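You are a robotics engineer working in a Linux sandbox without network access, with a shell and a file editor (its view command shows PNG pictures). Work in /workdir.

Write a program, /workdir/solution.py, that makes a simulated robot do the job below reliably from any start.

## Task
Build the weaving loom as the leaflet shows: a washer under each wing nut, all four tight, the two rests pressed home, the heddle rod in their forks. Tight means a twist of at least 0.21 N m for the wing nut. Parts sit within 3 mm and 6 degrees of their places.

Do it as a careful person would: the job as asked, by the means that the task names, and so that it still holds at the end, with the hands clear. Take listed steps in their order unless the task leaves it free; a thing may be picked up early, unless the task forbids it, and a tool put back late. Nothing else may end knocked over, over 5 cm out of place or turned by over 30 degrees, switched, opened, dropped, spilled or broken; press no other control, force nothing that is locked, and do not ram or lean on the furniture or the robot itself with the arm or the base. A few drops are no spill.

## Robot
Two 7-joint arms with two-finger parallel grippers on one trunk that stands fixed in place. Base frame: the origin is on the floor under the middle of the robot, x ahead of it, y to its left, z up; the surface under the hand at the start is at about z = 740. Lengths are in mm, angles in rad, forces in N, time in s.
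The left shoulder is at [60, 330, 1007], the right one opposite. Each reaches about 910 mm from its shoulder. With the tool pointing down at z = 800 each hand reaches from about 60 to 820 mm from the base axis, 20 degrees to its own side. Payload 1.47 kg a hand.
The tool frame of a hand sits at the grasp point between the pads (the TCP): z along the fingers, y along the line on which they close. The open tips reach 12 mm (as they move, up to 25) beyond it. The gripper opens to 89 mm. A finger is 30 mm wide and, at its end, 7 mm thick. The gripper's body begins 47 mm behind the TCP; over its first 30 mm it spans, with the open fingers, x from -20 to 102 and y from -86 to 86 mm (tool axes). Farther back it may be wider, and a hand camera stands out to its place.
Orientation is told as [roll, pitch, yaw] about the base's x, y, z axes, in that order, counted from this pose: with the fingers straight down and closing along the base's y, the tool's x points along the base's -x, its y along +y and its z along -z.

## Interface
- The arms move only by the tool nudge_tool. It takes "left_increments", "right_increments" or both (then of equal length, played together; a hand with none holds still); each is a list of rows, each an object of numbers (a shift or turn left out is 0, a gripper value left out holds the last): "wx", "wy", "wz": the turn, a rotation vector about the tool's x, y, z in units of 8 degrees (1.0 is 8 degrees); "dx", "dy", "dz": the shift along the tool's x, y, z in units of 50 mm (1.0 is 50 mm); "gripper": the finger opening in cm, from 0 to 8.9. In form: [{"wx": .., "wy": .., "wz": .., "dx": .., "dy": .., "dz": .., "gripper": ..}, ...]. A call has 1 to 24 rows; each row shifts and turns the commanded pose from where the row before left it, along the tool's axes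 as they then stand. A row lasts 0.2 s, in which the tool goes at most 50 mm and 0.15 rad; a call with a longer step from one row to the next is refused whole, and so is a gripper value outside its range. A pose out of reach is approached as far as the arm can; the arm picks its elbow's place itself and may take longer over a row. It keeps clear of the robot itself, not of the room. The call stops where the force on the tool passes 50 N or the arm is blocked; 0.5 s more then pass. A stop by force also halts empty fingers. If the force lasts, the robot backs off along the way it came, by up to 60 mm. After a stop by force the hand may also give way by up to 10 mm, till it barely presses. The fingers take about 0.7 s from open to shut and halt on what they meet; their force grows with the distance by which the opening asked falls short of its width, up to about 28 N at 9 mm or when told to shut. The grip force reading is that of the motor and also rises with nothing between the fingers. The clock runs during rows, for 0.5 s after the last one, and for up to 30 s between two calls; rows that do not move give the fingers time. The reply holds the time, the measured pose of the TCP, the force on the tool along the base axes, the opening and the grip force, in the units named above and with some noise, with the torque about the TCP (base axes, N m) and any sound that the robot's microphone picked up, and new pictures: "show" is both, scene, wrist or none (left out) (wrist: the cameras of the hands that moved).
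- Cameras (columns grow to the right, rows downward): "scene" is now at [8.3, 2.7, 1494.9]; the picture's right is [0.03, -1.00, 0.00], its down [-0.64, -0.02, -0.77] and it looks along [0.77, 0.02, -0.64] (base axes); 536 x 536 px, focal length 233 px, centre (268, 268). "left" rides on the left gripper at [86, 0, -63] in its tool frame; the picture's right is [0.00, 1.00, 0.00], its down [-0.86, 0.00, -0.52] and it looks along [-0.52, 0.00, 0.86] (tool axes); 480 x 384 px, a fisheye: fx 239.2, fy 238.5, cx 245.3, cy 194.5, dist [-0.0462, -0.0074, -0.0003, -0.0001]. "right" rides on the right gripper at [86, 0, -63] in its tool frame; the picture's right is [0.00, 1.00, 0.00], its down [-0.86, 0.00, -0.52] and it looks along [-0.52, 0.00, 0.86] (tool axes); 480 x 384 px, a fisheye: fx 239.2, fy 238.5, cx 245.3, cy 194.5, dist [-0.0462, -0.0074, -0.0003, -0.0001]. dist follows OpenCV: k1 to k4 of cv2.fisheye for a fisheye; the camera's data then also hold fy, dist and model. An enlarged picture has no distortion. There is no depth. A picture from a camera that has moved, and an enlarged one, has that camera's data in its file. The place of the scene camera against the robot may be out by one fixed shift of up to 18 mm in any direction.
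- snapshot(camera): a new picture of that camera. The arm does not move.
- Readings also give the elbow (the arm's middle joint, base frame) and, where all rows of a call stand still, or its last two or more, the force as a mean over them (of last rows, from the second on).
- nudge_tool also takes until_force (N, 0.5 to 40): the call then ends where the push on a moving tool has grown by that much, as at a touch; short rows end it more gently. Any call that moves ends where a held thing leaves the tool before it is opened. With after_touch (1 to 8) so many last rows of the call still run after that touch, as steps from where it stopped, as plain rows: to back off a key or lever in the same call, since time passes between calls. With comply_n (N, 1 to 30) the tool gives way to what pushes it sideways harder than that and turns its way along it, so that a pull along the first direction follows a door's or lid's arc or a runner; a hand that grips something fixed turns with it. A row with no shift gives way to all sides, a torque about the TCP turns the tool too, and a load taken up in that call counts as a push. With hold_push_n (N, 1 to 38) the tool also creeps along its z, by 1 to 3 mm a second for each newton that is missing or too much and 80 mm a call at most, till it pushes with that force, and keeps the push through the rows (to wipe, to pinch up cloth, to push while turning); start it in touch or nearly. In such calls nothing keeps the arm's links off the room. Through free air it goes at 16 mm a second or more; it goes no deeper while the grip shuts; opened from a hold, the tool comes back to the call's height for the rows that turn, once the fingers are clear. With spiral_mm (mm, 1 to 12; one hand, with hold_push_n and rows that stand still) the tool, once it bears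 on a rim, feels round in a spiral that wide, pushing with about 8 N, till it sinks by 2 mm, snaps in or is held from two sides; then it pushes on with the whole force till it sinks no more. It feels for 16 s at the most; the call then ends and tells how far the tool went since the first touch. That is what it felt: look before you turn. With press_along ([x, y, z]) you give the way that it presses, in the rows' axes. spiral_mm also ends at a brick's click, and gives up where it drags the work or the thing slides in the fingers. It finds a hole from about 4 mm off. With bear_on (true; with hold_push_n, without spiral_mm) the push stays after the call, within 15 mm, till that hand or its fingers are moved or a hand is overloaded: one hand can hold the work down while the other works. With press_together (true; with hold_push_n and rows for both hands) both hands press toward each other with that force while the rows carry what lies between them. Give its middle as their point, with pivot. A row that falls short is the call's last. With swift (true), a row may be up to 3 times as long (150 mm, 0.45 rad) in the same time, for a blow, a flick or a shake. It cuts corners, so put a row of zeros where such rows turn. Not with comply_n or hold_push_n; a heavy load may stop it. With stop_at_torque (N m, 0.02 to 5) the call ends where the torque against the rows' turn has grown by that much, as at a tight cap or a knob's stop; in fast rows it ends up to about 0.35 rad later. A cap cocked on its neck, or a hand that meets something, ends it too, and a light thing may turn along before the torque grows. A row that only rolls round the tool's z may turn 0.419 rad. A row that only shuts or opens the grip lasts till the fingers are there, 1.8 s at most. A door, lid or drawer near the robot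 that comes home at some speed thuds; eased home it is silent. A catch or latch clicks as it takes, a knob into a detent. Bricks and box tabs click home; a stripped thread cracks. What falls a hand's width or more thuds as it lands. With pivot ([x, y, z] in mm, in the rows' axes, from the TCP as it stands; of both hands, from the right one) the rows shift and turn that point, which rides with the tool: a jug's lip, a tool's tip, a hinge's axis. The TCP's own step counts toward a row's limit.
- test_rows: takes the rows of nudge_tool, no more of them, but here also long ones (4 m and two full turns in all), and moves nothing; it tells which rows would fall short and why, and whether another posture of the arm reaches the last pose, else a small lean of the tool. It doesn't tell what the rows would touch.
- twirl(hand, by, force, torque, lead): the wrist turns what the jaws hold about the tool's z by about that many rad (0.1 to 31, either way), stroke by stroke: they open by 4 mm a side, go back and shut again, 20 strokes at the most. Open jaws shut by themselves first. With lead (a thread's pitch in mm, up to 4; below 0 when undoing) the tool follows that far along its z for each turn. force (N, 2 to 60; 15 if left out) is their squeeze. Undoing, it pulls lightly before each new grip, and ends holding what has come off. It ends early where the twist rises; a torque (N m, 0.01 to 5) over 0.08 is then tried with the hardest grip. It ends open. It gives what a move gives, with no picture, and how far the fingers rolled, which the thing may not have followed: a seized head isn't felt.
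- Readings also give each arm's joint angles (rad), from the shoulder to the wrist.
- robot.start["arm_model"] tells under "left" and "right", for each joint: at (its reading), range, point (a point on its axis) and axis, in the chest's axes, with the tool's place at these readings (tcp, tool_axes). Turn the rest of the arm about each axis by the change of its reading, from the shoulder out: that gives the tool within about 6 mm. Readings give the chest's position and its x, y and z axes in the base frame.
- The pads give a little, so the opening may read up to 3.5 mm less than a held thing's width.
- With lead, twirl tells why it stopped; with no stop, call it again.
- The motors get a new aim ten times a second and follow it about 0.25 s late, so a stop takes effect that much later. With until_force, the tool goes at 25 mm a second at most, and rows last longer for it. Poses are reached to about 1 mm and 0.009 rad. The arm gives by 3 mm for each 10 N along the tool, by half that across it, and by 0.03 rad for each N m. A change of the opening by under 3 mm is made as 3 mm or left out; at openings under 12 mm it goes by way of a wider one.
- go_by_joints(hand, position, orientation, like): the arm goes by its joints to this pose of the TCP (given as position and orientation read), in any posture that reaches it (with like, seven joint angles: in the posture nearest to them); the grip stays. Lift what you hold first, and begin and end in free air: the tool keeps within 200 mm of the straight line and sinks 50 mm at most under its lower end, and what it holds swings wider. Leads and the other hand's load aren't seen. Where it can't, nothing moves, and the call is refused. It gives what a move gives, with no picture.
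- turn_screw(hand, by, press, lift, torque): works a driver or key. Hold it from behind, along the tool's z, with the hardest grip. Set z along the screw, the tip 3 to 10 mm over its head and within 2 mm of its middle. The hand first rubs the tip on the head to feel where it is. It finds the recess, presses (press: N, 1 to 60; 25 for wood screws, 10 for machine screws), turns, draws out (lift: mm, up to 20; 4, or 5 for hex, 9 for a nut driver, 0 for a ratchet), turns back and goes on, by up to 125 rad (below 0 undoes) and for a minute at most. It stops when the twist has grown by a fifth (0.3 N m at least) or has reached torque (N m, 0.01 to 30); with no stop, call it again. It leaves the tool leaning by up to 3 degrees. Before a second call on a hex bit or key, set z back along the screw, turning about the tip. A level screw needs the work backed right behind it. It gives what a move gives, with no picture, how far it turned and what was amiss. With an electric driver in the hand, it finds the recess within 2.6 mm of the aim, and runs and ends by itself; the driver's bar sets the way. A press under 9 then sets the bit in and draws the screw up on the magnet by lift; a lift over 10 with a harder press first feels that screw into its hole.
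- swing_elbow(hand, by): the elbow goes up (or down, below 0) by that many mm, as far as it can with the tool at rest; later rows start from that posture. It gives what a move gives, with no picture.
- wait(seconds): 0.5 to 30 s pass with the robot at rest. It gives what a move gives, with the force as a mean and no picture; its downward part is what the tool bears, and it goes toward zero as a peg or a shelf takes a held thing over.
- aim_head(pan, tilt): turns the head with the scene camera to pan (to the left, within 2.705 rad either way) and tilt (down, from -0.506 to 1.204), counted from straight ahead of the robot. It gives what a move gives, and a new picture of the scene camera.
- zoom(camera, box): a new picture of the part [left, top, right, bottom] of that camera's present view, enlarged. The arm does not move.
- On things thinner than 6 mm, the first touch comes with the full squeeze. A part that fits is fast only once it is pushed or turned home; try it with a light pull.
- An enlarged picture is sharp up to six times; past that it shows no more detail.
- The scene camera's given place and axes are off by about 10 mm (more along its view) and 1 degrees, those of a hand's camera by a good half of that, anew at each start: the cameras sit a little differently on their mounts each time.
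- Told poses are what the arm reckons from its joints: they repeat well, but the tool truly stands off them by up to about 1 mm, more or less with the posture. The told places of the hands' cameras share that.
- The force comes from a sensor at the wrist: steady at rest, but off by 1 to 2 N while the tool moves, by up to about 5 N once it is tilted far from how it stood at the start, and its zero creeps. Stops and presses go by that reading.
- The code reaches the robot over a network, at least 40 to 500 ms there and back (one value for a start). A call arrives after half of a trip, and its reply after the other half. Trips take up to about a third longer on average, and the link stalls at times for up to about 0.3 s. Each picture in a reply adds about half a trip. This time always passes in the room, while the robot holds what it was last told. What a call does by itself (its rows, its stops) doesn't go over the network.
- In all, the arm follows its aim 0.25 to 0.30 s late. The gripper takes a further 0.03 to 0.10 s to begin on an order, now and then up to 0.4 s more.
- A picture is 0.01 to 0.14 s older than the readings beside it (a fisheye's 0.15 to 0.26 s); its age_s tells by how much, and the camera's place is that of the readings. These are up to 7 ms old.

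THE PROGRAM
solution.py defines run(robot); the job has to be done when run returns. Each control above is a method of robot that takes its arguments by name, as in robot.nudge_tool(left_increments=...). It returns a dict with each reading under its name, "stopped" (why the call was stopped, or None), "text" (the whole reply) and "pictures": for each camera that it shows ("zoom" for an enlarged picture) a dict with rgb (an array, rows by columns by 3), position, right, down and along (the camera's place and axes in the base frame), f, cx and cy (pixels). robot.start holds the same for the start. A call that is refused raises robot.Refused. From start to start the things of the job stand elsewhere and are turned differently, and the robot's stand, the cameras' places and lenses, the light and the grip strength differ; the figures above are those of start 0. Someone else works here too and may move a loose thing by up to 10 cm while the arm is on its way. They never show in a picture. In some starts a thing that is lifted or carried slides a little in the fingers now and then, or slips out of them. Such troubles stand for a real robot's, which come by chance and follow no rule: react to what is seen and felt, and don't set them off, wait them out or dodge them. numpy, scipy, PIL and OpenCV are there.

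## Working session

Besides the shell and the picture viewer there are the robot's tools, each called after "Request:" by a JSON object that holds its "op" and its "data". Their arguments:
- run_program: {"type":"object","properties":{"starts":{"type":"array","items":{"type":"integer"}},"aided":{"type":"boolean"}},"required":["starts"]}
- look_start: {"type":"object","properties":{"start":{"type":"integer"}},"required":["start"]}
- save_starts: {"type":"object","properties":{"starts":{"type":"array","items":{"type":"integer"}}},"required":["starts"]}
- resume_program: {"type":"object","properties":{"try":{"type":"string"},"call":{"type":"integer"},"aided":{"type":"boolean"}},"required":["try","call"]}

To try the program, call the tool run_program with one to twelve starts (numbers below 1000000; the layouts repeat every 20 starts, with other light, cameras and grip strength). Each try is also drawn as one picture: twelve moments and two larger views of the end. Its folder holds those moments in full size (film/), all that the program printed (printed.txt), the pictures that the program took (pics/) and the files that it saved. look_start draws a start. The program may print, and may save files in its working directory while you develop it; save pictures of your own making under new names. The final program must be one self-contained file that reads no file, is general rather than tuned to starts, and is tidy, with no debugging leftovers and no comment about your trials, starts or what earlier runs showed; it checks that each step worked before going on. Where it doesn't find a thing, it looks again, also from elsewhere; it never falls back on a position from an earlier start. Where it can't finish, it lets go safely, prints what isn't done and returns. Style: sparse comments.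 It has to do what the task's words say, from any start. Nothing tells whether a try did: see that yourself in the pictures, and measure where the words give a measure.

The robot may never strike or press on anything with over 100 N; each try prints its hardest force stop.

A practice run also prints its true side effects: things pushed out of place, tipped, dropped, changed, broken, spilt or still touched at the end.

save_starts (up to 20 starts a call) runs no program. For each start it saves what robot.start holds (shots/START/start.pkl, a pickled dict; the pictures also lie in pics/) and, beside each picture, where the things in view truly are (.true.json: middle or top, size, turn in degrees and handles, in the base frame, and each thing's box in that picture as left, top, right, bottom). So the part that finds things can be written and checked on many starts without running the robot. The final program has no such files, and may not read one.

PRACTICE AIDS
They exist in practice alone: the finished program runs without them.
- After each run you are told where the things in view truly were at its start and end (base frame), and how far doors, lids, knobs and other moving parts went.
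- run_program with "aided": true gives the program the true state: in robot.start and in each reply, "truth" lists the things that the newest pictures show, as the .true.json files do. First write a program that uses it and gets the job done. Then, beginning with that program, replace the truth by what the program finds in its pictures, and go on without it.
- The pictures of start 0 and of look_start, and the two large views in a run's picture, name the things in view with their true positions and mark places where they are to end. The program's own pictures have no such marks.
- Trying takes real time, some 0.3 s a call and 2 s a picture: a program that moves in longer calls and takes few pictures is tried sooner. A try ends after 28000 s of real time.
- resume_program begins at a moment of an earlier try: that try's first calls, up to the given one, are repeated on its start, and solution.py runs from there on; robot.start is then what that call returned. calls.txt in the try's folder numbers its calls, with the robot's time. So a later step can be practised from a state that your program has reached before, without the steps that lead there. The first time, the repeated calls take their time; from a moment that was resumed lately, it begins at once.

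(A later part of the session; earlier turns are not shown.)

```bash
cd /workdir; cat work.py
```

```text
from plan import *


def righted(thing):
    """Its pose once it has rocked onto its foot."""
    rim = frame(p=thing.points[thing.points[:, 2].argmin()])
    rock = turn(unit(np.cross(thing.T[:3, 2], UP)) * np.arccos(min(thing.T[2, 2], 1)))
    return rim @ frame(rock) @ inv(rim) @ thing.T


class Worker:
    """Finds, takes and puts down things with either hand."""

    def __init__(self, robot):
        self.robot, self.state = robot, dict(robot.start)
        self.hands = [Hand(robot, self.state, name) for name in ('left', 'right')]
        self.busy = list(self.hands)
        self.bench = self.planner = self.carry = None
        self.surveys, self.strictness = 0, 1.0

    def park(self, hand):
        hand.travel(frame(pointing(0, 0.1), [380, 520 * hand.side, 980]), self.bench.wall if self.bench else np.inf)

    def go(self, hand, goal, **how):
        for other in self.busy:
            if other is not hand:
                self.park(other)
        self.busy = [hand]
        hand.travel(goal, self.bench.wall, **how)

    def prepare(self):
        try:
            self.bench = Bench([View(picture) for picture in self.state['pictures'].values()])
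        except Trouble:
            views = []
            for hand in self.hands:
                hand.travel(frame(pointing(0, 0.2), [480, 280 * hand.side, 1080]))
                views.append(hand.view(self.robot.snapshot(camera=hand.name)['pictures'][hand.name]))
            self.bench = Bench(views)
        self.planner = Planner(self.bench, self.hands)
        for hand in self.hands:
            hand.study_fingers()
        self.busy, views = [], []
        for hand in self.hands:
            middle = apply(self.bench.board, [-70, 330 * hand.side, 0])
            self.go(hand, hand.above(hand.eye_pose(middle, 2.2 * hand.side, 200), 0), opening=89)
            side = [hand.look(middle + [x, 0, 0], 130) for x in (-40, 160)]
            tiles = self.overview(hand, 0)
            board = refine(side + tiles, BOARD, self.bench.board, [20, 20, 0, 0, 0, 3], 25, step=12)[0]
            hand.fix, self.bench.holders.T, _ = hand.fit_mount(hand.fix, 5, [side, tiles], board)
            hand.cast = self.bench.cast(tiles)
            for view in tiles:
                view.T, view.cast = view.told @ hand.fix, hand.cast
            views += tiles
        self.take_stock(views)

    def overview(self, hand, variant):
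        """Enlarged pictures of the hand's half of the table; each variant is taken from another place."""
        x, y, yaw = ((-130, 250, 0), (-180, 150, 0.7), (-150, 330, -0.7))[variant % 3]
        place = apply(self.bench.board, [x, y * hand.side, 310])
        self.go(hand, hand.above(frame(pointing(yaw * hand.side, 0.2), place), 0), opening=89)
        return [hand.look(apply(self.bench.board, [x, y * hand.side, 0]), 125) for x in (-290, -70, 110) for y in (110, 330, 520)]

    def survey(self):
        self.surveys += 1
        self.take_stock([view for hand in self.hands for view in self.overview(hand, self.surveys)])

    def take_stock(self, views):
        bench = self.bench
        bench.things = [t for t in bench.things if t.built]
        for kind in (rail, beam, rod, nut, rest, washer):
            bench.search(views, kind, kind.count - len(bench.all(kind)), bench.board[:2, 3] - [420, 560], (600, 1110))

    def pictures_of(self, hand, thing):
        if thing.kind.radius < 60:
            return [hand.look(thing.points, 9)]
        along = thing.kind.points[:, 0]
        return [hand.look(thing.points[s * along > 20], 8) for s in (1, -1)]

    def inspect(self, hand, thing):
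        """Measures where a loose thing lies from where the hand is."""
        bench, views = self.bench, self.pictures_of(hand, thing)
        if thing.kind in LYING:
            found, sure = bench.best_pose(views, thing.kind, thing.middle, [thing], guesses=[thing.T])
            T, good = found.T, sure > (0.25 if same_turn(found.T[:3, :3], thing.T[:3, :3], 0.15) else 0.4) * self.strictness
        else:
            T, met = bench.close_pose(views, thing)
            good = met > 0.55 * self.strictness
        if not good:
            raise Lost(f'a {thing.kind.name} is not where it was')
        thing.T, thing.studied = T, True

    def stand_over(self, point, height):
        """Brings a hand's camera so high over the point, and gives that hand."""
        stands = [(min(hand.arm.slack(T), 60) + 20 * (hand in self.busy) - 18 * abs(yaw), hand, hand.above(T, 0))
                  for hand, yaw in product(self.hands, both(0.7, 1.4, 2.1)) for T in [hand.eye_pose(point + 25 * rz(yaw) @ X, yaw, height)]]
        for _, hand, stand in sorted(stands, key=lambda s: -s[0]):
            if hand.arm.posture(stand) is not None:
                break
        self.go(hand, stand, opening=89)
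        return hand

    def study(self, thing):
        """Looks closely, from two sides, at a small thing and those of its kind next to it."""
        bench, kind = self.bench, thing.kind
        group = [t for t in bench.all(kind, built=False) if not t.studied and np.linalg.norm(t.middle - thing.middle) < 2 * kind.radius]
        points = np.vstack([t.points for t in group])
        hand = self.stand_over(points.mean(0), 160)
        views = [hand.look(points, 0.6 * kind.radius)]
        aside = max((hand.aim @ frame(p=70 * s * Y) for s in (1, -1)), key=hand.arm.slack)
        hand.insist(hand.move(hand.above(aside, 0), pause=2))
        views.append(hand.look(points, 0.6 * kind.radius))
        bench.things = [t for t in bench.things if t not in group]
        found = bench.search(views, kind, len(group), points.min(0)[:2] - 15, np.ptp(points, axis=0)[:2] + 30)
        for t in found:
            guesses = [old.T for old in (t, *group) if np.linalg.norm(old.middle - t.middle) < kind.radius]
            better, sure = bench.best_pose(views, kind, t.middle, [t], guesses=guesses)
            t.T, t.studied = better.T, sure > 0.25 * self.strictness
        if sum(t.studied for t in found) < len(group):
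            raise Lost(f'a {kind.name} is not where it was')

    def regard(self, hand):
        """Measures how the load sits in the hand."""
        thing, views = hand.load, self.pictures_of(hand, hand.load)
        thing.T = views[0].tool @ hand.grasp
        T, met = self.bench.held_pose(views, thing, hand.opening < 5)
        if met < 0.55 * self.strictness:
            raise Lost(f'the {thing.kind.name} is not to be seen in the hand')
        thing.T, hand.grasp = T, inv(views[0].tool) @ T

    def lower(self, hand, goal, beyond=0.0, force=3.5):
        """Goes down to the pose, slowly at last, and stops at a touch; tells how far above the pose it ends."""
        end = shifted(hand.aim, goal[:3, 3] - hand.pose[:3, 3])
        slow = lifted(end, min(4, hand.aim[2, 3] - end[2, 3]))
        hand.follow(hand.way(hand.aim, slow, 10) + hand.way(slow, lifted(end, -beyond), 1), until_force=force)
        return hand.pose[2, 3] - goal[2, 3]

    def ease_in(self, hand, goal, short, force):
        """Lowers the load to the pose, feeling around where it bears on a rim; tells whether it ends less than so short."""
        axes, centre = heading(hand.aim[:3, 0]), apply(goal, hand.grasp[:3, 3])
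        ways = [np.r_[s * axes[:, k], 0, 0, 0] for k in (0, 1) for s in (1, -1, 0)]
        ways += [np.r_[0, 0, 0, 0, 0, 2 * s] for s in (1, -1, 0) if hand.load.kind is rest]
        for width in (0, 1.5, 2.5):
            if width:
                pressed = frame(p=-centre) @ lifted(hand.aim, -1.0)
                poses = [nudged(frame(p=centre), width * way) @ pressed for way in ways]
                hand.move(*(T for T in poses for _ in range(2)), until_force=15)
            if self.lower(hand, goal, 0.5, force) < short:
                return True
        return False

    def caught(self, hand):
        """Lifts the load a little; where the frame comes up with it, sets it down again and tells so."""
        start = hand.pose
        hand.move(lifted(hand.aim, 8), step=2, pause=6)
        if hand.borne[2] > -0.6:
            return False
        self.lower(hand, start, 1.0)
        return True

    def snagged(self, hand):
        """Whether the load hangs on what is built."""
        near = self.bench.near(hand.load.middle, 30, [self.bench.holders])
        return hand.load.kind in LYING and any(t.built for t in near) and self.caught(hand)

    def line_up(self, hand, goal, height, within=0.35, **how):
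        """Goes to that height straight above the pose, exactly; with a load it stops at a touch."""
        over = lifted(goal, height)
        hand.insist(hand.move(over, pause=1, **(dict(step=10, until_force=6) if hand.load else how)))
        hand.settle(over, within, hand.load.kind.radius if hand.load else 30)

    def rise(self, hand, height):
        goal = hand.above(hand.aim, height)
        for _ in range(4):
            first = lifted(hand.aim, min(10, height))
            stopped = hand.follow(hand.way(hand.aim, first, 4) + hand.way(first, goal, 20), pause=2)
            if not stopped:
                break
        hand.insist(stopped)

    def approach(self, carry):
        """Looks at the thing from above its grip; gives the same carry for where it truly lies, if there is one."""
        hand, thing = carry.hand, carry.thing
        self.go(hand, hand.above(carry.tool, 70 if thing.kind.radius > 60 else 42), opening=carry.opening)
        self.inspect(hand, thing)
        exact = self.planner.carries(thing, thing.T, either_way(carry.goal), [carry.grip], [hand], carry.cost + 3)
        if exact and angle_of(exact.tool[:3, :3].T @ carry.tool[:3, :3]) < 0.4 and np.linalg.norm((exact.tool - carry.tool)[:3, 3]) < 60:
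            return exact
        self.planner.failed.append((hand, carry.tool))
        return None

    def clasp(self, carry):
        """Goes down around the thing and grips it; tells whether that worked."""
        hand, grip = carry.hand, carry.grip
        self.line_up(hand, carry.tool, 35, openings={0: carry.opening})
        tips = apply(carry.tool, grip.lows)
        grounded = (tips[:, 2] - self.bench.ground(tips, 1.5)).min() < 0.8
        for other in self.bench.near(carry.thing.middle, carry.thing.kind.radius + 5):
            other.studied &= other.gap(carry.thing.points).min() > 4
        height = self.lower(hand, carry.tool, 2.0 * grounded)
        if height < 2.5:
            if grounded and height < 0.5:
                hand.shift(1.5 * UP, pause=1)
            if grip is OVER_EDGE:
                hand.shift(4.5 * unit((carry.thing.middle - hand.pose[:3, 3]) * [1, 1, 0]), step=0.7, until_force=3)
            hand.grip(max(grip.width - 9, 0))
            if max(grip.width - 4, 1.5) < hand.opening < grip.width + 2:
                self.carry = carry
                hand.load, hand.grasp = carry.thing, inv(hand.pose) @ carry.tool @ carry.grasp
                hand.grasp[1, 3] = carry.grasp[1, 3]
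                return True
            hand.grip(carry.opening)
        self.planner.failed.append((hand, carry.tool))
        self.rise(hand, 45)
        return False

    def take(self, carry):
        """Lifts the thing; gives the carry as it turned out, or None if the grip failed."""
        carry = self.approach(carry)
        if not (carry and self.clasp(carry)):
            return None
        if self.snagged(carry.hand):
            self.let_go(carry.hand, carry.opening)
            raise Lost(f'a {carry.thing.kind.name} is fast on the frame')
        self.rise(carry.hand, 45)
        self.regard(carry.hand)
        return carry

    def let_go(self, hand, opening, height=50):
        hand.load = None
        hand.grip(opening)
        self.rise(hand, height)

    def put(self, carry, within=0.8):
        """Sets the load down at the carry's goal and sees how it lies."""
        hand, thing = carry.hand, carry.thing
        planned = carry.goal @ inv(carry.grasp)
        self.go(hand, hand.above(planned, 35))
        self.regard(hand)
        tool = carry.goal @ inv(hand.grasp)
        if thing.kind in LYING:
            held, within = planned @ hand.grasp, 3
            tool = shifted(planned, (self.planner.laid(thing.kind, held[:3, :3], apply(carry.goal, thing.kind.middle)) - held)[:3, 3])
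        self.line_up(hand, tool, 10, within)
        beyond = 0.7 if thing.kind is nut else 2.0
        if self.lower(hand, tool, beyond) > 6 and self.lower(hand, tool, beyond, 7) > (9 if thing.kind in LYING else 6):
            raise Trouble(f'something is in the way of the {thing.kind.name}')
        self.let_go(hand, carry.release)
        if thing.kind is nut and thing.T[2, 2] > 0.6:
            thing.T = righted(thing)
        try:
            self.inspect(hand, thing)
        except Lost:
            if thing.kind not in LYING:
                raise
            thing.studied = False

    def put_back(self, hand):
        """Sets the load down where it was taken, or failing that where it is."""
        try:
            if self.snagged(hand):
                self.let_go(hand, self.carry.opening)
            elif hand.pose[2, 3] > self.carry.tool[2, 3] + 3:
                self.go(hand, hand.above(self.carry.tool, 45))
                hand.insist(hand.move(lifted(self.carry.tool, 30)))
        except Trouble as trouble:
            print(trouble)
        if hand.load:
            P = hand.load.points
            self.lower(hand, lifted(hand.pose, -(P[:, 2] - self.bench.ground(P)).min()), 2.0)
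            self.let_go(hand, self.carry.opening)

    def put_aside(self, thing):
        self.put(self.fetch(thing.kind, self.planner.resting_goals(thing), suits=lambda t: t is thing))

    def make_room(self, things):
        """Moves one of the things, none of which can be gripped as needed, into the open, or moves what hems them in."""
        planner = self.planner
        carry = things[0].kind is nut and planner.cheapest(things, lambda thing: planner.level_goals(), [NUT_ENDS], 8)
        for distance in (45, 90):
            stroke = None if carry or distance < 90 else planner.push(things)
            for kind in LYING:
                if not carry and not (stroke and stroke[0] < -2.5):
                    near = self.loose(kind, lambda t: t not in things and min(t.gap(thing.middle)[0] for thing in things) < distance)
                    carry = planner.cheapest(near, planner.resting_goals, GRIPS[kind])
        if carry:
            carry = self.take(carry)
            return carry and self.put(carry)
        if stroke is None:
            raise Trouble(f'there is no way to take a {things[0].kind.name}')
        self.push(*stroke[1:])

    def edge_out(self, thing):
        """Pushes a washer that lies flat toward an edge, over which its rim can be pinched."""
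        hand = self.stand_over(thing.middle, 140)
        self.inspect(hand, thing)
        view = hand.look(thing.middle, 45).behind(self.bench.near(thing.middle, 120, [self.bench.holders]))
        self.bench.holders.T = refine([view], BOARD, self.bench.board, [1, 1, 0, 0, 0, 0], 2)[0]
        self.bench.set_down(thing, view, 4)
        stroke = self.planner.push([thing])
        if stroke is None:
            raise Trouble('a washer lies flat and cannot be brought to an edge')
        thing.T = frame(heading(stroke[4]), thing.T[:3, 3])
        if stroke[5] > 0.7:
            self.push(*stroke[1:])

    def push(self, thing, hand, touch, d, length):
        start = shifted(touch, -5 * d)
        self.go(hand, hand.above(start, 45), opening=0)
        self.line_up(hand, start, 40, 0.6)
        self.planner.failed.append((hand, start))
        if self.lower(hand, start, 2.5 * (thing.kind is washer), 2.5) < 2:
            hand.shift((length - (hand.pose - touch)[:3, 3] @ d) * d, step=4, until_force=10)
            thing.T = shifted(thing.T, max((hand.pose - touch)[:3, 3] @ d, 0) * d)
            hand.shift(-4 * d)
        self.rise(hand, 45)
        for other in self.bench.near(thing.middle, 50):
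            other.studied = False

    def loose(self, kind, suits=lambda thing: True):
        """The loose things of a kind; those that may lie in any way have been looked at closely."""
        while kind in LYING and any(not t.studied for t in self.bench.all(kind, built=False)):
            self.study(next(t for t in self.bench.all(kind, built=False) if not t.studied))
        return [t for t in self.bench.all(kind, built=False) if suits(t)]

    def fetch(self, kind, goals, grips=None, suits=lambda thing: True):
        """Ends with a thing of the kind in a hand, in a grip that suits one of the (cost, pose) goals."""
        for _ in range(10):
            things = self.loose(kind, suits)
            if not things:
                raise Lost(f'a {kind.name} is missing')
            carry, final = self.planner.first_carry(things, goals, grips or GRIPS[kind])
            if carry is None:
                self.edge_out(things[0]) if kind is washer else self.make_room(things)
                continue
            carry = self.take(carry)
            if carry and final:
                return carry
            if carry:
                self.put(carry)
        raise Trouble(f'a {kind.name} could not be taken')
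```

```bash
cd /workdir; sed -n 1,330p job.py
```

```text
from work import *

BEAM_TOP = RAIL_H + BEAM_H
CORNERS = np.array([(s * HOLE_X, t * STUD_X, STUD_TOP) for s in (1, -1) for t in (1, -1)])
PLACES = [(kind, slot) for kind in (rail, beam, washer, nut, rest, rod) for slot in range(kind.count)]
AROUND_NUT, PINCH_Z = 42, 11 + tip_depth(2.5)
SNUG, TIGHT, TWIST_PER_RAD, HOLD_DOWN = 0.11, 0.35, 0.5, 26
PATIENCE_S = 4200


def any_way(place):
    return [(0.0, frame(rz(a), place)) for a in np.arange(12) * np.pi / 6]


def upright(thing):
    return thing.T[2, 2] > 0.98


class Frame(Worker):
    """Keeps track of what is built. The site has the rails along its y; slots count from far to near and from left to right."""

    site = checked = None

    def mounted(self, kind, slot):
        return next((t for t in self.bench.all(kind, built=True) if t.slot == slot), None)

    def built(self):
        return [t for t in self.bench.things[1:] if t.built]

    def tight_nuts(self):
        return [t for t in self.bench.all(nut) if t.fast]

    @property
    def stage(self):
        return len(self.built()), len(self.tight_nuts())

    def mount(self, thing, slot):
        thing.built, thing.slot = True, slot
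        thing.offset = inv(self.place(thing.kind, slot)) @ thing.T

    def stud_tops(self):
        return np.array([top for side in (0, 1) for top in
                         sorted(apply(self.mounted(rail, side).T, [(s * STUD_X, 0, STUD_TOP) for s in (1, -1)]), key=lambda p: -p[1])])

    def place(self, kind, slot):
        """Where a part belongs, as the rails lie now."""
        if kind is rail:
            return self.site @ frame(p=(HOLE_X, -HOLE_X)[slot] * X) @ QUARTER
        if kind is rest:
            return self.mounted(rail, slot).T @ frame(p=RAIL_H * UP)
        tops = self.stud_tops()
        if kind in (washer, nut):
            return frame(p=tops[slot] + (BEAM_TOP + WASHER_H * (kind is nut) - STUD_TOP) * UP)
        a, b = tops[[slot, slot + 2]] if kind is beam else (tops[:2].mean(0), tops[2:].mean(0))
        return frame(heading(a - b), (a + b) / 2 + (RAIL_H + 28 * (kind is rod) - STUD_TOP) * UP)

    def follow_rails(self, poses):
        """Puts the rails at these poses, and the site and all that is built on them to suit."""
        for side, T in enumerate(poses):
            self.mounted(rail, side).T = T
        tops = self.stud_tops()
        self.site = frame(heading(tops[0] - tops[1]), np.r_[tops[:2, :2].mean(0), BOARD_Z]) @ inv(QUARTER) @ frame(p=-HOLE_X * X)
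        for t in self.built():
            t.T = t.T if t.kind is rail else self.place(t.kind, t.slot) @ t.offset

    def framed(self):
        return len(self.bench.all(beam, built=True)) == 2

    def layout(self):
        """The middle and the yaw of the two rails, and how far the near one lies to the left of the far one."""
        far, near = (self.mounted(rail, side).T for side in (0, 1))
        yaw = np.mean([wrap(yaw_of(T) - np.pi / 2, np.pi) for T in (far, near)])
        return np.r_[(far + near)[:2, 3] / 2, yaw, (near - far)[:3, 3] @ rz(yaw) @ Y]

    def lay_out(self, x, y, yaw, shear):
        poses = [frame(rz(yaw), [x, y, BOARD_Z]) @ frame(p=[s * HOLE_X, -s * shear / 2, 0]) @ QUARTER for s in (1, -1)]
        self.follow_rails([nearer_way(T, self.mounted(rail, side).T) for side, T in enumerate(poses)])

    def locate(self, views):
        """Finds the frame by its colours, wherever it was pushed."""
        best, rng, layers = self.layout(), np.random.default_rng(0), []
        corner, across = best[:2] - 320, np.linspace(-1, 1, 4)
        on_rails = [(s * HOLE_X + 15 * u, v) for s in (1, -1) for u in across for v in np.linspace(-95, 95, 11)]
        on_beams = [(u, (STUD_X, -STUD_X)[t.slot] + 14 * v) for t in self.bench.all(beam, built=True)
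                    for u in np.linspace(-109, 109, 11) for v in across]
        for kind, points, z in ((rail, on_rails, 0), (rail, on_rails, RAIL_H), (beam, on_beams, RAIL_H), (beam, on_beams, BEAM_TOP)):
            P = grid(*(np.arange(c, c + 640, 2.0) for c in corner), BOARD_Z + z)
            layers.append((top_view(views, P, lambda view, Q: evidence(view, kind, Q, [])), *np.transpose(points)))

        def scores(trials):
            x, y, yaw, shear = trials.T[..., None]
            found = []
            for level, u, v in layers:
                at = x + 1j * y + np.exp(1j * yaw) * (u + 1j * (v - shear * u / (2 * HOLE_X)))
                found.append(sample(level, (np.stack([at.imag, at.real], -1) - corner[::-1]) / 2))
            return np.hstack(found).mean(1)

        for width in (60, 60, 60, 25, 25, 10, 10, 4, 4, 1.5):
            trials = np.vstack([best, best + rng.normal(size=(1500, 4)) * [width, width, width / 250, min(width, 5)]])
            best = trials[scores(trials).argmax()]
        if scores(best[None])[0] < 0.25:
            raise Lost('the frame is not in sight')
        self.lay_out(*best)

    def refit(self, views, point, reach=4.0, around=45):
        """Moves the rails to suit these views of what lies around the point, the last view most closely."""
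        if self.framed():
            self.lay_out(*self.layout())
        rails = [self.mounted(rail, side).T for side in (0, 1)]
        rails = [frame(rz(yaw_of(T)), np.r_[T[:2, 3], BOARD_Z]) for T in rails]
        centre, axes = frame(p=point), self.site[:3, :3]
        shares = [(T[:3, 3] - point) @ axes[:, 0] / (2 * HOLE_X) for T in rails]
        near = self.bench.near(point, around + 45)
        parts = [t for t in near if t in self.built() and t.kind is not nut and t.gap(point)[0] < around]
        sights = [[v.behind([t for t in near if t is not own]) for v in views] for own in parts]
        askew = [(v.tool - views[-1].tool)[:3, 1] for v in views]

        def move(x):
            whole = nudged(centre, np.r_[x[:3], 0, 0, x[3]]) @ inv(centre)
            self.follow_rails([whole @ nudged(T, share * np.r_[axes[:, :2] @ x[4:6], 0, 0, x[6]]) for T, share in zip(rails, shares)])

        def place(x):
            move(x)
            play = {beam: np.r_[x[8:10], 0], washer: np.r_[x[10:12], 0]}
            return [(v, t.kind.shape, shifted(t.T, play.get(t.kind, 0) + x[7] * by))
                    for t, sight in zip(parts, sights) for v, by in zip(sight, askew)]

        loose = 0.4 if self.framed() else reach
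        best, most = np.zeros(12), 0.35 * self.strictness
        for wide, tinted in ((reach, 0.6), (reach, 0), (3 * reach, 0.6)):
            x, met = fit(place, [wide, wide, 1.2, 0.4 * wide, loose, wide, loose, 0.7, 0.6, 0.6, 0.3, 0.3], wide, rounds=8, tinted=tinted)
            best, most = (x, met) if met > most + 0.05 else (best, most)
            if most > 0.7:
                break
        move(best)
        if not best.any():
            raise Lost('the frame is not where it was')

    def gauge(self, views, kind, slot):
        """The pose of a part at that place in these views, or None if they show none."""
        known, home = self.mounted(kind, slot), self.place(kind, slot)
        if kind is nut:
            starts, spread, reach = [lifted(home, h) @ frame(rz(k * np.pi / 6)) for h in (1.5, 6) for k in range(6)], [0.3, 0.3, 3, 0, 0, 20], 3
        elif kind is rest:
            starts, spread, reach = [lifted(home, h) for h in (0, 4, 8)], [0.5, 0.5, 3, 1, 1, 1], 2
        else:
            starts, spread, reach = [known.T if kind is rail else home], [0.7, 0.7, 0.5, 0, 0, 0.3], 1.5
        T, met = max((self.bench.fit(views, Thing(kind, T), spread, reach, [known], rounds=8, tinted=0) for T in starts), key=lambda f: f[1])
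        if kind is nut:
            met = 1.3 * np.sqrt(met * max(agreement(view, Thing(nut, T), []) for view in views))
        return T if met > 0.35 else None

    def covered(self, thing):
        under_nut = thing.kind is washer and self.mounted(nut, thing.slot)
        return under_nut or any(t.middle[2] > thing.middle[2] + 1 and t.gap(thing.points).min() < 2 for t in self.built())

    def audit(self):
        """Looks straight down on the rails: measures them and sees what is on them; gives the parts that are gone."""
        tops = self.stud_tops()
        spots = [tops[0], tops[:2].mean(0), tops[1], tops[3], tops[2:].mean(0), tops[2]]
        spots = spots if len(self.built()) >= PLACES.index((rest, 0)) else [spots[k] for k in (0, 2, 3, 5)]
        stands = {hand: [hand.eye_pose(spot, (0, 0.5, -0.5)[self.surveys % 3], 135) for spot in spots] for hand in self.hands}
        hand = max(self.hands, key=lambda h: min(h.arm.slack(T) for T in stands[h]))
        self.go(hand, hand.above(stands[hand][0], 0), opening=89)
        views = []
        for spot, stand in zip(spots, stands[hand]):
            hand.insist(hand.move(hand.above(stand, 0), pause=2))
            views.append(hand.look(spot - 20 * UP, 42))
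        self.refit(views, self.site[:3, 3], 4, 200)
        gone = [t for t in self.built() if not t.fast and not self.covered(t) and self.gauge(views, t.kind, t.slot) is None]
        self.bench.things = [t for t in self.bench.things if t not in gone]
        for kind, slot in PLACES[2:]:
            if not self.mounted(kind, slot) and all(self.mounted(*place) for place in PLACES[:PLACES.index((kind, 0))]):
                T = self.gauge(views, kind, slot)
                if T is not None:
                    self.bench.things.append(Thing(kind, T))
                    self.mount(self.bench.things[-1], slot)
        self.checked = self.stage
        return gone

    def check(self):
        for thing in self.audit():
            raise Lost(f'a {thing.kind.name} is not in its place')

    def take_stock(self, views):
        self.checked = None
        self.bench.things = [t for t in self.bench.things if t.built]
        if self.bench.all(beam):
            self.locate(views)
            self.refit(views, self.site[:3, 3], 4, 200)
        else:
            for thing in self.built():
                thing.T, met = self.bench.fit(views, thing, [4, 4, 0.3, 0.1, 0.1, 2], 4)
                thing.built = met > 0.5
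        if len(self.bench.all(rail, built=True)) == 2:
            self.audit()
        super().take_stock(views)


class Loom(Frame):
    """The steps of the job."""

    def begin(self):
        def cost(site):
            x, y = (site[:3, 3] - self.bench.board[:3, 3])[:2]
            blocking = sum(self.in_the_way(t, site) for t in self.bench.things[1:])
            return 0.4 * max(20 - self.slack_at(apply(site, CORNERS)), 0) + blocking + abs(x + 55) / 50 + abs(y - 30) / 200

        self.prepare()
        sites = (self.bench.board @ frame(p=[x, y, 0]) for x in (-68, -62, -55) for y in range(-20, 150, 10))
        self.site = self.first_site = min(sites, key=cost)
        self.slides = Counter()

    def slack_at(self, tops):
        tools = frames(pointing(0), tops + 35 * UP)
        return np.max([hand.arm.slack(tools) for hand in self.hands], 0).min()

    def in_the_way(self, thing, site):
        return (not thing.built and thing.kind is not rail
                and (np.abs(apply(inv(site), thing.points)[:, :2]) < [HOLE_X + 24, 146]).all(1).any())

    def lay_rail(self):
        """Lays a rail, or first clears one thing out of its way."""
        for kind in {t.kind for t in self.bench.things if self.in_the_way(t, self.site)}:
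            self.loose(kind)
        blocking = [t for t in self.bench.things if self.in_the_way(t, self.site)]
        slots = [side for side in (0, 1) if not self.mounted(rail, side)]
        if blocking:
            return self.put_aside(blocking[0])
        if len(self.loose(rail)) < len(slots):
            raise Lost('a rail is missing')
        options = []
        for thing, side in product(self.loose(rail), slots):
            place = Thing(rail, self.place(rail, side))
            if all(place.gap(t.points).min() > 5 for t in self.bench.all(rail) if t is not thing):
                carry = self.planner.carries(thing, thing.T, either_way(place.T), GRIPS[rail])
                options.append((carry.cost if carry else 99, thing, side))
        if not options:
            return self.put_aside(min(self.loose(rail), key=lambda t: t.middle[0]))
        _, thing, side = min(options, key=lambda o: o[0])
        self.put(self.fetch(rail, either_way(self.place(rail, side)), suits=lambda t: t is thing), 0.35)
        self.mount(thing, side)
        self.site = nearer_way(thing.T, self.place(rail, side)) @ inv(self.place(rail, side)) @ self.site
        self.checked = None

    def askew(self):
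        """Whether the near rail lies off its place beside the far one."""
        count, tight = self.stage
        if self.framed():
            share = abs(self.shear()) / (3.5 if count < 9 else {0: 1.6, 1: 2.4}.get(tight, 2.8))
        else:
            share = max(abs(self.shear()) / 3.5, np.abs((apply(inv(self.site), self.stud_tops()) - CORNERS)[2:, 0]).max() / 1.5)
        return share > 1 + self.slides[count] / 8

    def out_of_reach(self):
        count, tight = self.stage
        return self.framed() and tight < 4 and self.slack_at(self.stud_tops()) < 3 - self.slides[count]

    def shear(self):
        """How far the near rail has to move along its length."""
        return (self.place(rail, 1) - self.mounted(rail, 1).T)[:3, 3] @ self.site[:3, 1]

    def square(self):
        if self.tight_nuts() and not self.out_of_reach():
            self.loosen_nuts()
            self.check()
        self.slide_rail()

    def slide_rail(self):
        """Slides the near rail until the frame is square, or with the whole frame until that is within reach."""
        far, thing = (self.mounted(rail, side) for side in (0, 1))
        change = nearer_way(self.place(rail, 1), thing.T) @ inv(thing.T)
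        if self.out_of_reach():
            change = self.first_site @ inv(self.site)
        elif self.framed():
            play = 1.5 * np.sign(self.shear()) * bool(self.bench.all(nut, built=True))
            change = frame(p=(self.shear() + play) * self.site[:3, 1])
        self.checked = None
        self.slides[self.stage[0]] += 1
        carry = self.planner.carries(thing, thing.T, [(0, thing.T)], GRIPS[rail])
        carry = carry and self.approach(carry)
        if carry and self.clasp(carry):
            hand, start = carry.hand, thing.T
            self.regard(hand)
            tool = change @ carry.tool @ carry.grasp @ inv(hand.grasp)
            tool = frame(rz(yaw_of(tool @ inv(hand.pose))) @ hand.pose[:3, :3], np.r_[tool[:2, 3], hand.pose[2, 3]])
            hand.insist(hand.move(tool, step=1 + np.linalg.norm(tool - hand.pose) / 20, pause=1))
            hand.settle(tool, 0.3, STUD_X)
            self.let_go(hand, carry.release)
            if self.framed():
                moved = thing.T @ inv(start)
                across = self.site[:3, 0] * ((thing.T - start)[:3, 3] @ self.site[:3, 0])
                drawn = moved @ far.T if self.tight_nuts() else frame(moved[:3, :3] @ far.T[:3, :3], far.T[:3, 3] + across)
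                self.follow_rails([drawn, thing.T])

    def sight_stud(self, hand, corner, last):
        """Measures a stud from two sides, turning the wrist in between and at last to that angle, and then the load."""
        top, views = self.stud_tops()[corner], []
        for angle in (last - 1.45 * np.sign(last), last):
            hand.insist(hand.follow(hand.wound(angle), pause=2))
            views.append(hand.look(top - 10 * UP, 24))
        self.refit(views, top)
        self.regard(hand)
        return views

    def set_in(self, thing, slot):
        """Looks whether a part that was let go is in its place, and counts it as built if so."""
        hand, thing.T = self.busy[0], nearer_way(self.place(thing.kind, slot), thing.T)
        self.mount(thing, slot)
        if self.gauge(self.pictures_of(hand, thing), thing.kind, slot) is None:
            thing.built = False
            raise Lost(f'a {thing.kind.name} is not in its place')

    def lay_beam(self, end):
        carry = self.fetch(beam, either_way(self.place(beam, end)))
        hand, entry = carry.hand, STUD_TOP - RAIL_H

        def tool():
            return nearer_way(self.place(beam, end), carry.goal) @ inv(hand.grasp)

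        for _ in range(3):
            self.go(hand, hand.above(shifted(tool(), (-90, 90)[end] * self.site[:3, 1]), entry + 60))
            self.regard(hand)
            tops = self.stud_tops()[[end, end + 2]]
            self.refit([hand.look(top - 10 * UP, 30) for top in tops], tops.mean(0), 3, HOLE_X)
            hand.insist(hand.move(lifted(tool(), entry + 22)))
            self.line_up(hand, tool(), entry + 3, 0.3)
            if self.ease_in(hand, lifted(tool(), entry - 7), 2, 4) and self.lower(hand, tool(), 1.0, force=7) < 6:
                self.let_go(hand, carry.release, 70)
                return self.set_in(carry.thing, end)
```

```bash
cd /workdir; sed -n 331,611p job.py; cat prog.py
```

```text
            self.rise(hand, entry + 20)
        raise Trouble('a beam does not go onto its studs')

    def put_washer(self, corner):
        carry = self.fetch(washer, any_way(self.stud_tops()[corner] - 6 * UP))
        hand, thing = carry.hand, carry.thing
        for _ in range(3):
            self.go(hand, hand.above(carry.goal @ inv(hand.grasp), 35))
            self.sight_stud(hand, corner, hand.winding)
            tool = frame(rz(yaw_of(thing.T)), self.stud_tops()[corner]) @ inv(hand.grasp)
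            depth = min(apply(tool, np.vstack(finger_parts(hand.opening)))[:, 2].min() - BOARD_Z - BEAM_TOP - 1, 7)
            if depth < 3.3:
                raise Trouble('a washer has slid in the fingers')
            self.line_up(hand, tool, 3, 0.3)
            if self.ease_in(hand, lifted(tool, -depth), max(depth - 4, 1.2), 4.5):
                self.let_go(hand, carry.release, 30)
                return self.set_in(thing, corner)
            self.rise(hand, 25)
        raise Trouble('a washer does not go onto its stud')

    def start_nut(self, corner):
        """Sets a wing nut on the stud and screws it on, or first stands one on its foot."""
        goals = any_way(self.stud_tops()[corner])
        if not self.planner.cheapest(self.loose(nut, upright), lambda thing: goals, [NUT_WINGS]):
            return self.put(self.fetch(nut, self.planner.upright_goals()))
        carry = self.fetch(nut, goals, [NUT_WINGS], upright)
        hand, thing = carry.hand, carry.thing
        for _ in range(3):
            self.go(hand, hand.above(carry.goal @ inv(carry.grasp), 30))
            if self.gauge(self.sight_stud(hand, corner, 1.8)[1:], washer, corner) is None:
                raise Lost('a washer is not in its place')
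            if np.linalg.norm(hand.grasp[:2, 3]) > 4.5 or not upright(thing):
                raise Trouble('a wing nut has slid in the fingers')
            tool = shifted(hand.aim, self.stud_tops()[corner] - apply(hand.aim, hand.grasp[:3, 3]))
            self.line_up(hand, tool, 2.5, 0.3)
            if self.ease_in(hand, lifted(tool, -5), 3, 3) or self.caught(hand):
                hand.load = None
                self.mount(thing, corner)
                return self.screw_on(corner, hand)
            self.rise(hand, 25)
        raise Trouble('a wing nut does not go onto its stud')

    def pinch_nut(self, corner, winding=1.8):
        """Takes a nut on its stud by the wings, with the wrist wound to about that angle."""
        thing = self.mounted(nut, corner)
        tool = frame(pointing(0), self.place(nut, corner)[:3, 3] + PINCH_Z * UP)
        hand = max(self.hands, key=lambda h: min(h.arm.slack(tool), 40) + 20 * (h in self.busy))
        self.go(hand, hand.above(tool, 35), opening=AROUND_NUT)
        views = []
        for angle in (winding - 1.5, winding):
            hand.insist(hand.follow(hand.wound(angle), pause=2))
            views.append(hand.look(thing.middle, 26))
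        self.refit(views, thing.middle, 3)
        T = self.gauge(views, nut, corner)
        if T is None:
            raise Lost('a wing nut is not to be seen on its stud')
        thing.T = frame(rz(yaw_of(T)), np.r_[self.stud_tops()[corner][:2], T[2, 3]])
        hand.insist(hand.follow(hand.rolled(-wrap(yaw_of(T) - yaw_of(hand.aim) + 0.6, np.pi) + 0.6), pause=1))
        tool = frame(hand.aim[:3, :3], thing.T[:3, 3] + PINCH_Z * UP)
        self.line_up(hand, tool, 20)
        if self.lower(hand, tool) > 2:
            raise Trouble('the hand does not get around a wing nut')
        hand.in_air = hand.felt
        hand.grip(0)
        return hand

    def grip_anew(self, hand, place):
        """Lets go of the wings, goes back by half a turn if the wrist has room for that, and pinches them again.

        Tells how much higher than at that place it had to grip to stay clear of the hub.
        """
        hand.aim = hand.pose
        back = frame(rz(yaw_of(hand.pose)) @ np.diag([1, -1, -1]), place)
        poses = [back @ frame(rz(-np.pi * k / 8)) for k in range(1 + 8 * (hand.winding < -0.3))]
        hand.insist(hand.follow([hand.aim] + poses, pause=2, openings={0: AROUND_NUT}))
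        hand.in_air = hand.felt
        for raised in (0, 2, 4):
            hand.follow([shifted(hand.aim, place + raised * UP - hand.pose[:3, 3])], pause=2, openings={2: 0})
            if 1.5 < hand.opening < 4:
                return raised
            hand.grip(AROUND_NUT)
        raise Lost('the wings of a nut are not between the fingers')

    def screw_on(self, corner, hand=None):
        """Runs a nut down by half turns and tightens it; the first nut is left loose until the frame has been checked."""
        first, hand = hand and not self.tight_nuts(), hand or self.pinch_nut(corner)
        thing, seat = self.mounted(nut, corner), self.place(nut, corner)[:3, 3]
        gap = min(thing.T[2, 3] - seat[2], 5.5)
        for _ in range(26):
            thing.fast = thing.snug and hand.wring(HOLD_DOWN, self.tightening(hand)) >= TIGHT
            if thing.fast:
                break
            start, axis = hand.winding, apply(inv(hand.pose), thing.T[:3, 3]) * [1, 1, 0]
            aside = np.linalg.norm(axis) > 1.8
            stroke = hand.rolled(min(start + 2.8, np.pi), 0.135 if gap < 1.4 or aside else 0.41, axis * aside)
            thing.snug = bool(hand.follow(stroke, hold_push_n=4, stop_at_torque=SNUG))
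            gap = max(gap - (start - hand.winding) / 6, 0)
            thing.T = frame(rz(yaw_of(hand.pose)), seat + gap * UP)
            self.mount(thing, corner)
            if thing.snug and first and gap < 1.4:
                hand.follow(hand.rolled(-0.4, 0.2))
                break
            gap += self.grip_anew(hand, seat + (gap + PINCH_Z) * UP) / 2
        else:
            raise Trouble('a wing nut does not get tight')
        thing.T = frame(rz(yaw_of(hand.pose)), seat)
        self.mount(thing, corner)
        self.let_go(hand, AROUND_NUT, 30)

    def tightening(self, hand):
        """The steps by which the pinched nut is turned on until it is tight, or is found to be loose still."""
        start, twist = hand.winding, 0.0
        while twist < TIGHT and hand.winding > -2.5 and start - hand.winding < (0.9 if twist < 0.1 else 1.8):
            yield np.clip((TIGHT + 0.04 - twist) / TWIST_PER_RAD, 0.1, 0.4) if twist else 0.2
            twist = hand.borne[3]

    def loosen_nuts(self):
        self.checked = None
        for thing in self.tight_nuts():
            hand = self.pinch_nut(thing.slot, 0.3)
            thing.fast, thing.snug = False, True
            hand.wring(HOLD_DOWN, (-0.3, -0.7))
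            self.let_go(hand, AROUND_NUT, 30)

    def put_rest(self, side):
        carry = self.fetch(rest, either_way(lifted(self.place(rest, side), 3)))
        hand, thing, snaps = carry.hand, carry.thing, carry.hand.snaps

        def tool():
            return nearer_way(self.place(rest, side), carry.goal) @ inv(hand.grasp)

        for _ in range(3):
            self.go(hand, hand.above(tool(), 55))
            middle = self.place(rest, side)[:3, 3]
            self.refit([hand.look(middle, 35)], middle, 3)
            self.regard(hand)
            self.line_up(hand, tool(), 14.5)
            if hand.snaps > snaps or self.ease_in(hand, lifted(tool(), 8), 1.5, 6) or hand.snaps > snaps or self.caught(hand):
                if hand.snaps == snaps:
                    self.lower(hand, tool(), force=15)
                thing.T, thing.fast = tool() @ hand.grasp, hand.snaps > snaps
                self.mount(thing, side)
                return self.let_go(hand, carry.release)
            self.rise(hand, 25)
        raise Trouble('a rest does not go into its holes')

    def press_rest(self, side):
        """Presses on the fork, harder and harder, until the rest snaps home."""
        thing = self.mounted(rest, side)

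        def tool():
            return frame(pointing(yaw_of(self.site)), self.place(rest, side)[:3, 3] + (REST_H + tip_depth(24)) * UP)

        hand = max(self.hands, key=lambda h: min(h.arm.slack(tool()), 40) + 20 * (h in self.busy))
        self.go(hand, hand.above(tool(), 45), opening=24)
        self.find_rest(hand, side)
        self.line_up(hand, tool(), 20)
        snaps = hand.snaps
        self.lower(hand, tool(), 2)
        for force in (12, 20, 28, 38):
            if hand.snaps == snaps:
                hand.follow([hand.aim] * 8, hold_push_n=force)
                hand.aim = hand.pose
        if hand.snaps == snaps:
            hand.shift(-16 * UP, step=0.7, until_force=40)
        self.rise(hand, 45)
        if hand.snaps > snaps or self.find_rest(hand, side) < 2:
            thing.T, thing.fast = nearer_way(self.place(rest, side), thing.T), True
            self.mount(thing, side)

    def find_rest(self, hand, side):
        """Measures a rest on its rail; tells how high it stands over its place."""
        middle = self.mounted(rest, side).middle
        views = [hand.look(middle, 40)]
        self.refit(views, middle, 3)
        T = self.gauge(views, rest, side)
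        if T is None:
            raise Lost('a rest is not in its place')
        return (T - self.place(rest, side))[2, 3]

    def put_rod(self):
        carry = self.fetch(rod, either_way(self.place(rod, 0)))
        hand = carry.hand

        def tool():
            return nearer_way(self.place(rod, 0), carry.goal) @ inv(hand.grasp)

        self.go(hand, hand.above(shifted(tool(), -70 * self.site[:3, 1]), 60))
        self.regard(hand)
        middles = np.array([self.mounted(rest, side).middle for side in (0, 1)])
        self.refit([hand.look(middle, 36) for middle in middles], middles.mean(0), 3, HOLE_X)
        hand.insist(hand.move(lifted(tool(), 40)))
        self.line_up(hand, tool(), 18, 0.4)
        if not self.ease_in(hand, tool(), 2.5, 5):
            raise Trouble('the rod does not go into the forks')
        self.let_go(hand, carry.release, 70)
        self.set_in(carry.thing, 0)

    def undone(self):
        """What is still to do, in order: words, step and its arguments."""
        if self.site is None:
            yield 'find the parts', self.begin
            return
        for side in range(2):
            if not self.mounted(rail, side):
                yield f'lay rail {side + 1}', self.lay_rail
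        count, tight = self.stage
        if len(self.bench.all(rail, built=True)) == 2:
            if self.checked is None or (self.checked != self.stage and (count in (2, 8, 9, 12, len(PLACES)) and tight in (0, 4) or tight == 1)):
                yield 'check the frame', self.check
            elif self.checked == self.stage and (self.askew() or self.out_of_reach()):
                yield 'square the frame', self.square
        for end in range(2):
            if not self.mounted(beam, end):
                yield f'lay beam {end + 1}', self.lay_beam, end
        for corner in (0, 2, 1, 3):
            if not self.mounted(washer, corner):
                yield f'put on washer {corner + 1}', self.put_washer, corner
        for corner in range(4):
            if not self.mounted(nut, corner):
                yield f'screw on wing nut {corner + 1}', self.start_nut, corner
            elif not self.mounted(nut, corner).fast:
                yield f'tighten wing nut {corner + 1}', self.screw_on, corner
        for side in range(2):
            if not self.mounted(rest, side):
                yield f'set in rest {side + 1}', self.put_rest, side
            elif not self.mounted(rest, side).fast:
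                yield f'press home rest {side + 1}', self.press_rest, side
        if not self.mounted(rod, 0):
            yield 'lay the heddle rod in the forks', self.put_rod

    def free_hands(self):
        for hand in self.hands:
            if hand.load and not hand.load.built:
                self.put_back(hand)
            elif hand.opening < 85:
                hand.load = None
                hand.grip(max(hand.opening + 5, AROUND_NUT * (hand.opening < 12)))
            if hand.pose[2, 3] < SWING_Z:
                self.rise(hand, 50)

    def build(self):
        """Does step after step; after a mishap it puts down what it holds and looks at everything anew."""
        tries, mishaps, upset = Counter(), Counter(), False
        while True:
            words, step, *arguments = next(self.undone(), (None, None))
            count = self.site is not None and len(self.built())
            tries[words, upset, count] += 1
            if step is None or tries[words, upset, count] > 12 or self.state['time_s'] > PATIENCE_S:
                return
            self.strictness = max(1 - 0.1 * mishaps[count], 0.6)
            try:
                if upset:
                    self.free_hands()
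                    if self.site is not None:
                        self.survey()
                else:
                    step(*arguments)
                upset = False
            except MISHAPS as trouble:
                print(trouble)
                mishaps[count] += 1
                upset = True

    def withdraw(self):
        for _ in range(3):
            try:
                self.free_hands()
                for hand in self.busy:
                    self.park(hand)
                return
            except MISHAPS as trouble:
                print(trouble)


def run(robot):
    loom = Loom(robot)
    loom.build()
    loom.withdraw()
    left = [words for words, *_ in loom.undone()]
    print('Not done: ' + ', '.join(left) if left else 'The loom is built.')

def washer_trial(robot, k):
    j = Loom(robot); j.begin(); out = []; rng = np.random.default_rng(k)
    global INSIDE_EDGE
    for n in range(4):
        INSIDE_EDGE = (3.0, 2.4, 3.4, 3.0)[n]
        spots = [apply(j.bench.board, [x, y, 0]) for x in (-140, -100, -50) for y in (-200, -150, -100, -50, 0, 50, 100)]
        spots = [p for p in spots if min(t.gap(p)[0] for t in j.bench.things) > 38]
        p = spots[rng.integers(len(spots))]
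        try:
            carry = j.fetch(washer, any_way(p + 6 * UP), suits=lambda t: t.T[2, 3] > BOARD_Z + 5); hand, thing = carry.hand, carry.thing
            tool = carry.goal @ inv(hand.grasp)
            j.go(hand, hand.above(tool, 35)); j.lower(hand, tool, 1.0); j.let_go(hand, 32, 42)
            thing.T = frame(p=p); say('FLAT', p.round())
            if n == 0 and 'Fake' not in str(robot):
                j.survey(); thing = min(j.bench.all(washer), key=lambda t: t.T[2, 3])
            carry = j.fetch(washer, j.planner.resting_goals(thing), suits=lambda t: t is thing)
            j.put(carry); out.append('ok')
        except Trouble as e:
            print(e); out.append(str(e)); j.free_hands(); j.survey()
    sys.stdout.write(str(out))

def main(robot):
    if START >= 900 or os.environ.get('W'): return washer_trial(robot, max(START, 0) + getattr(D, 'n', 0))
    _run0(robot)
    sys.stdout.write('left: ' + ', '.join(w for w, *_ in D.job.undone())[:200])
```

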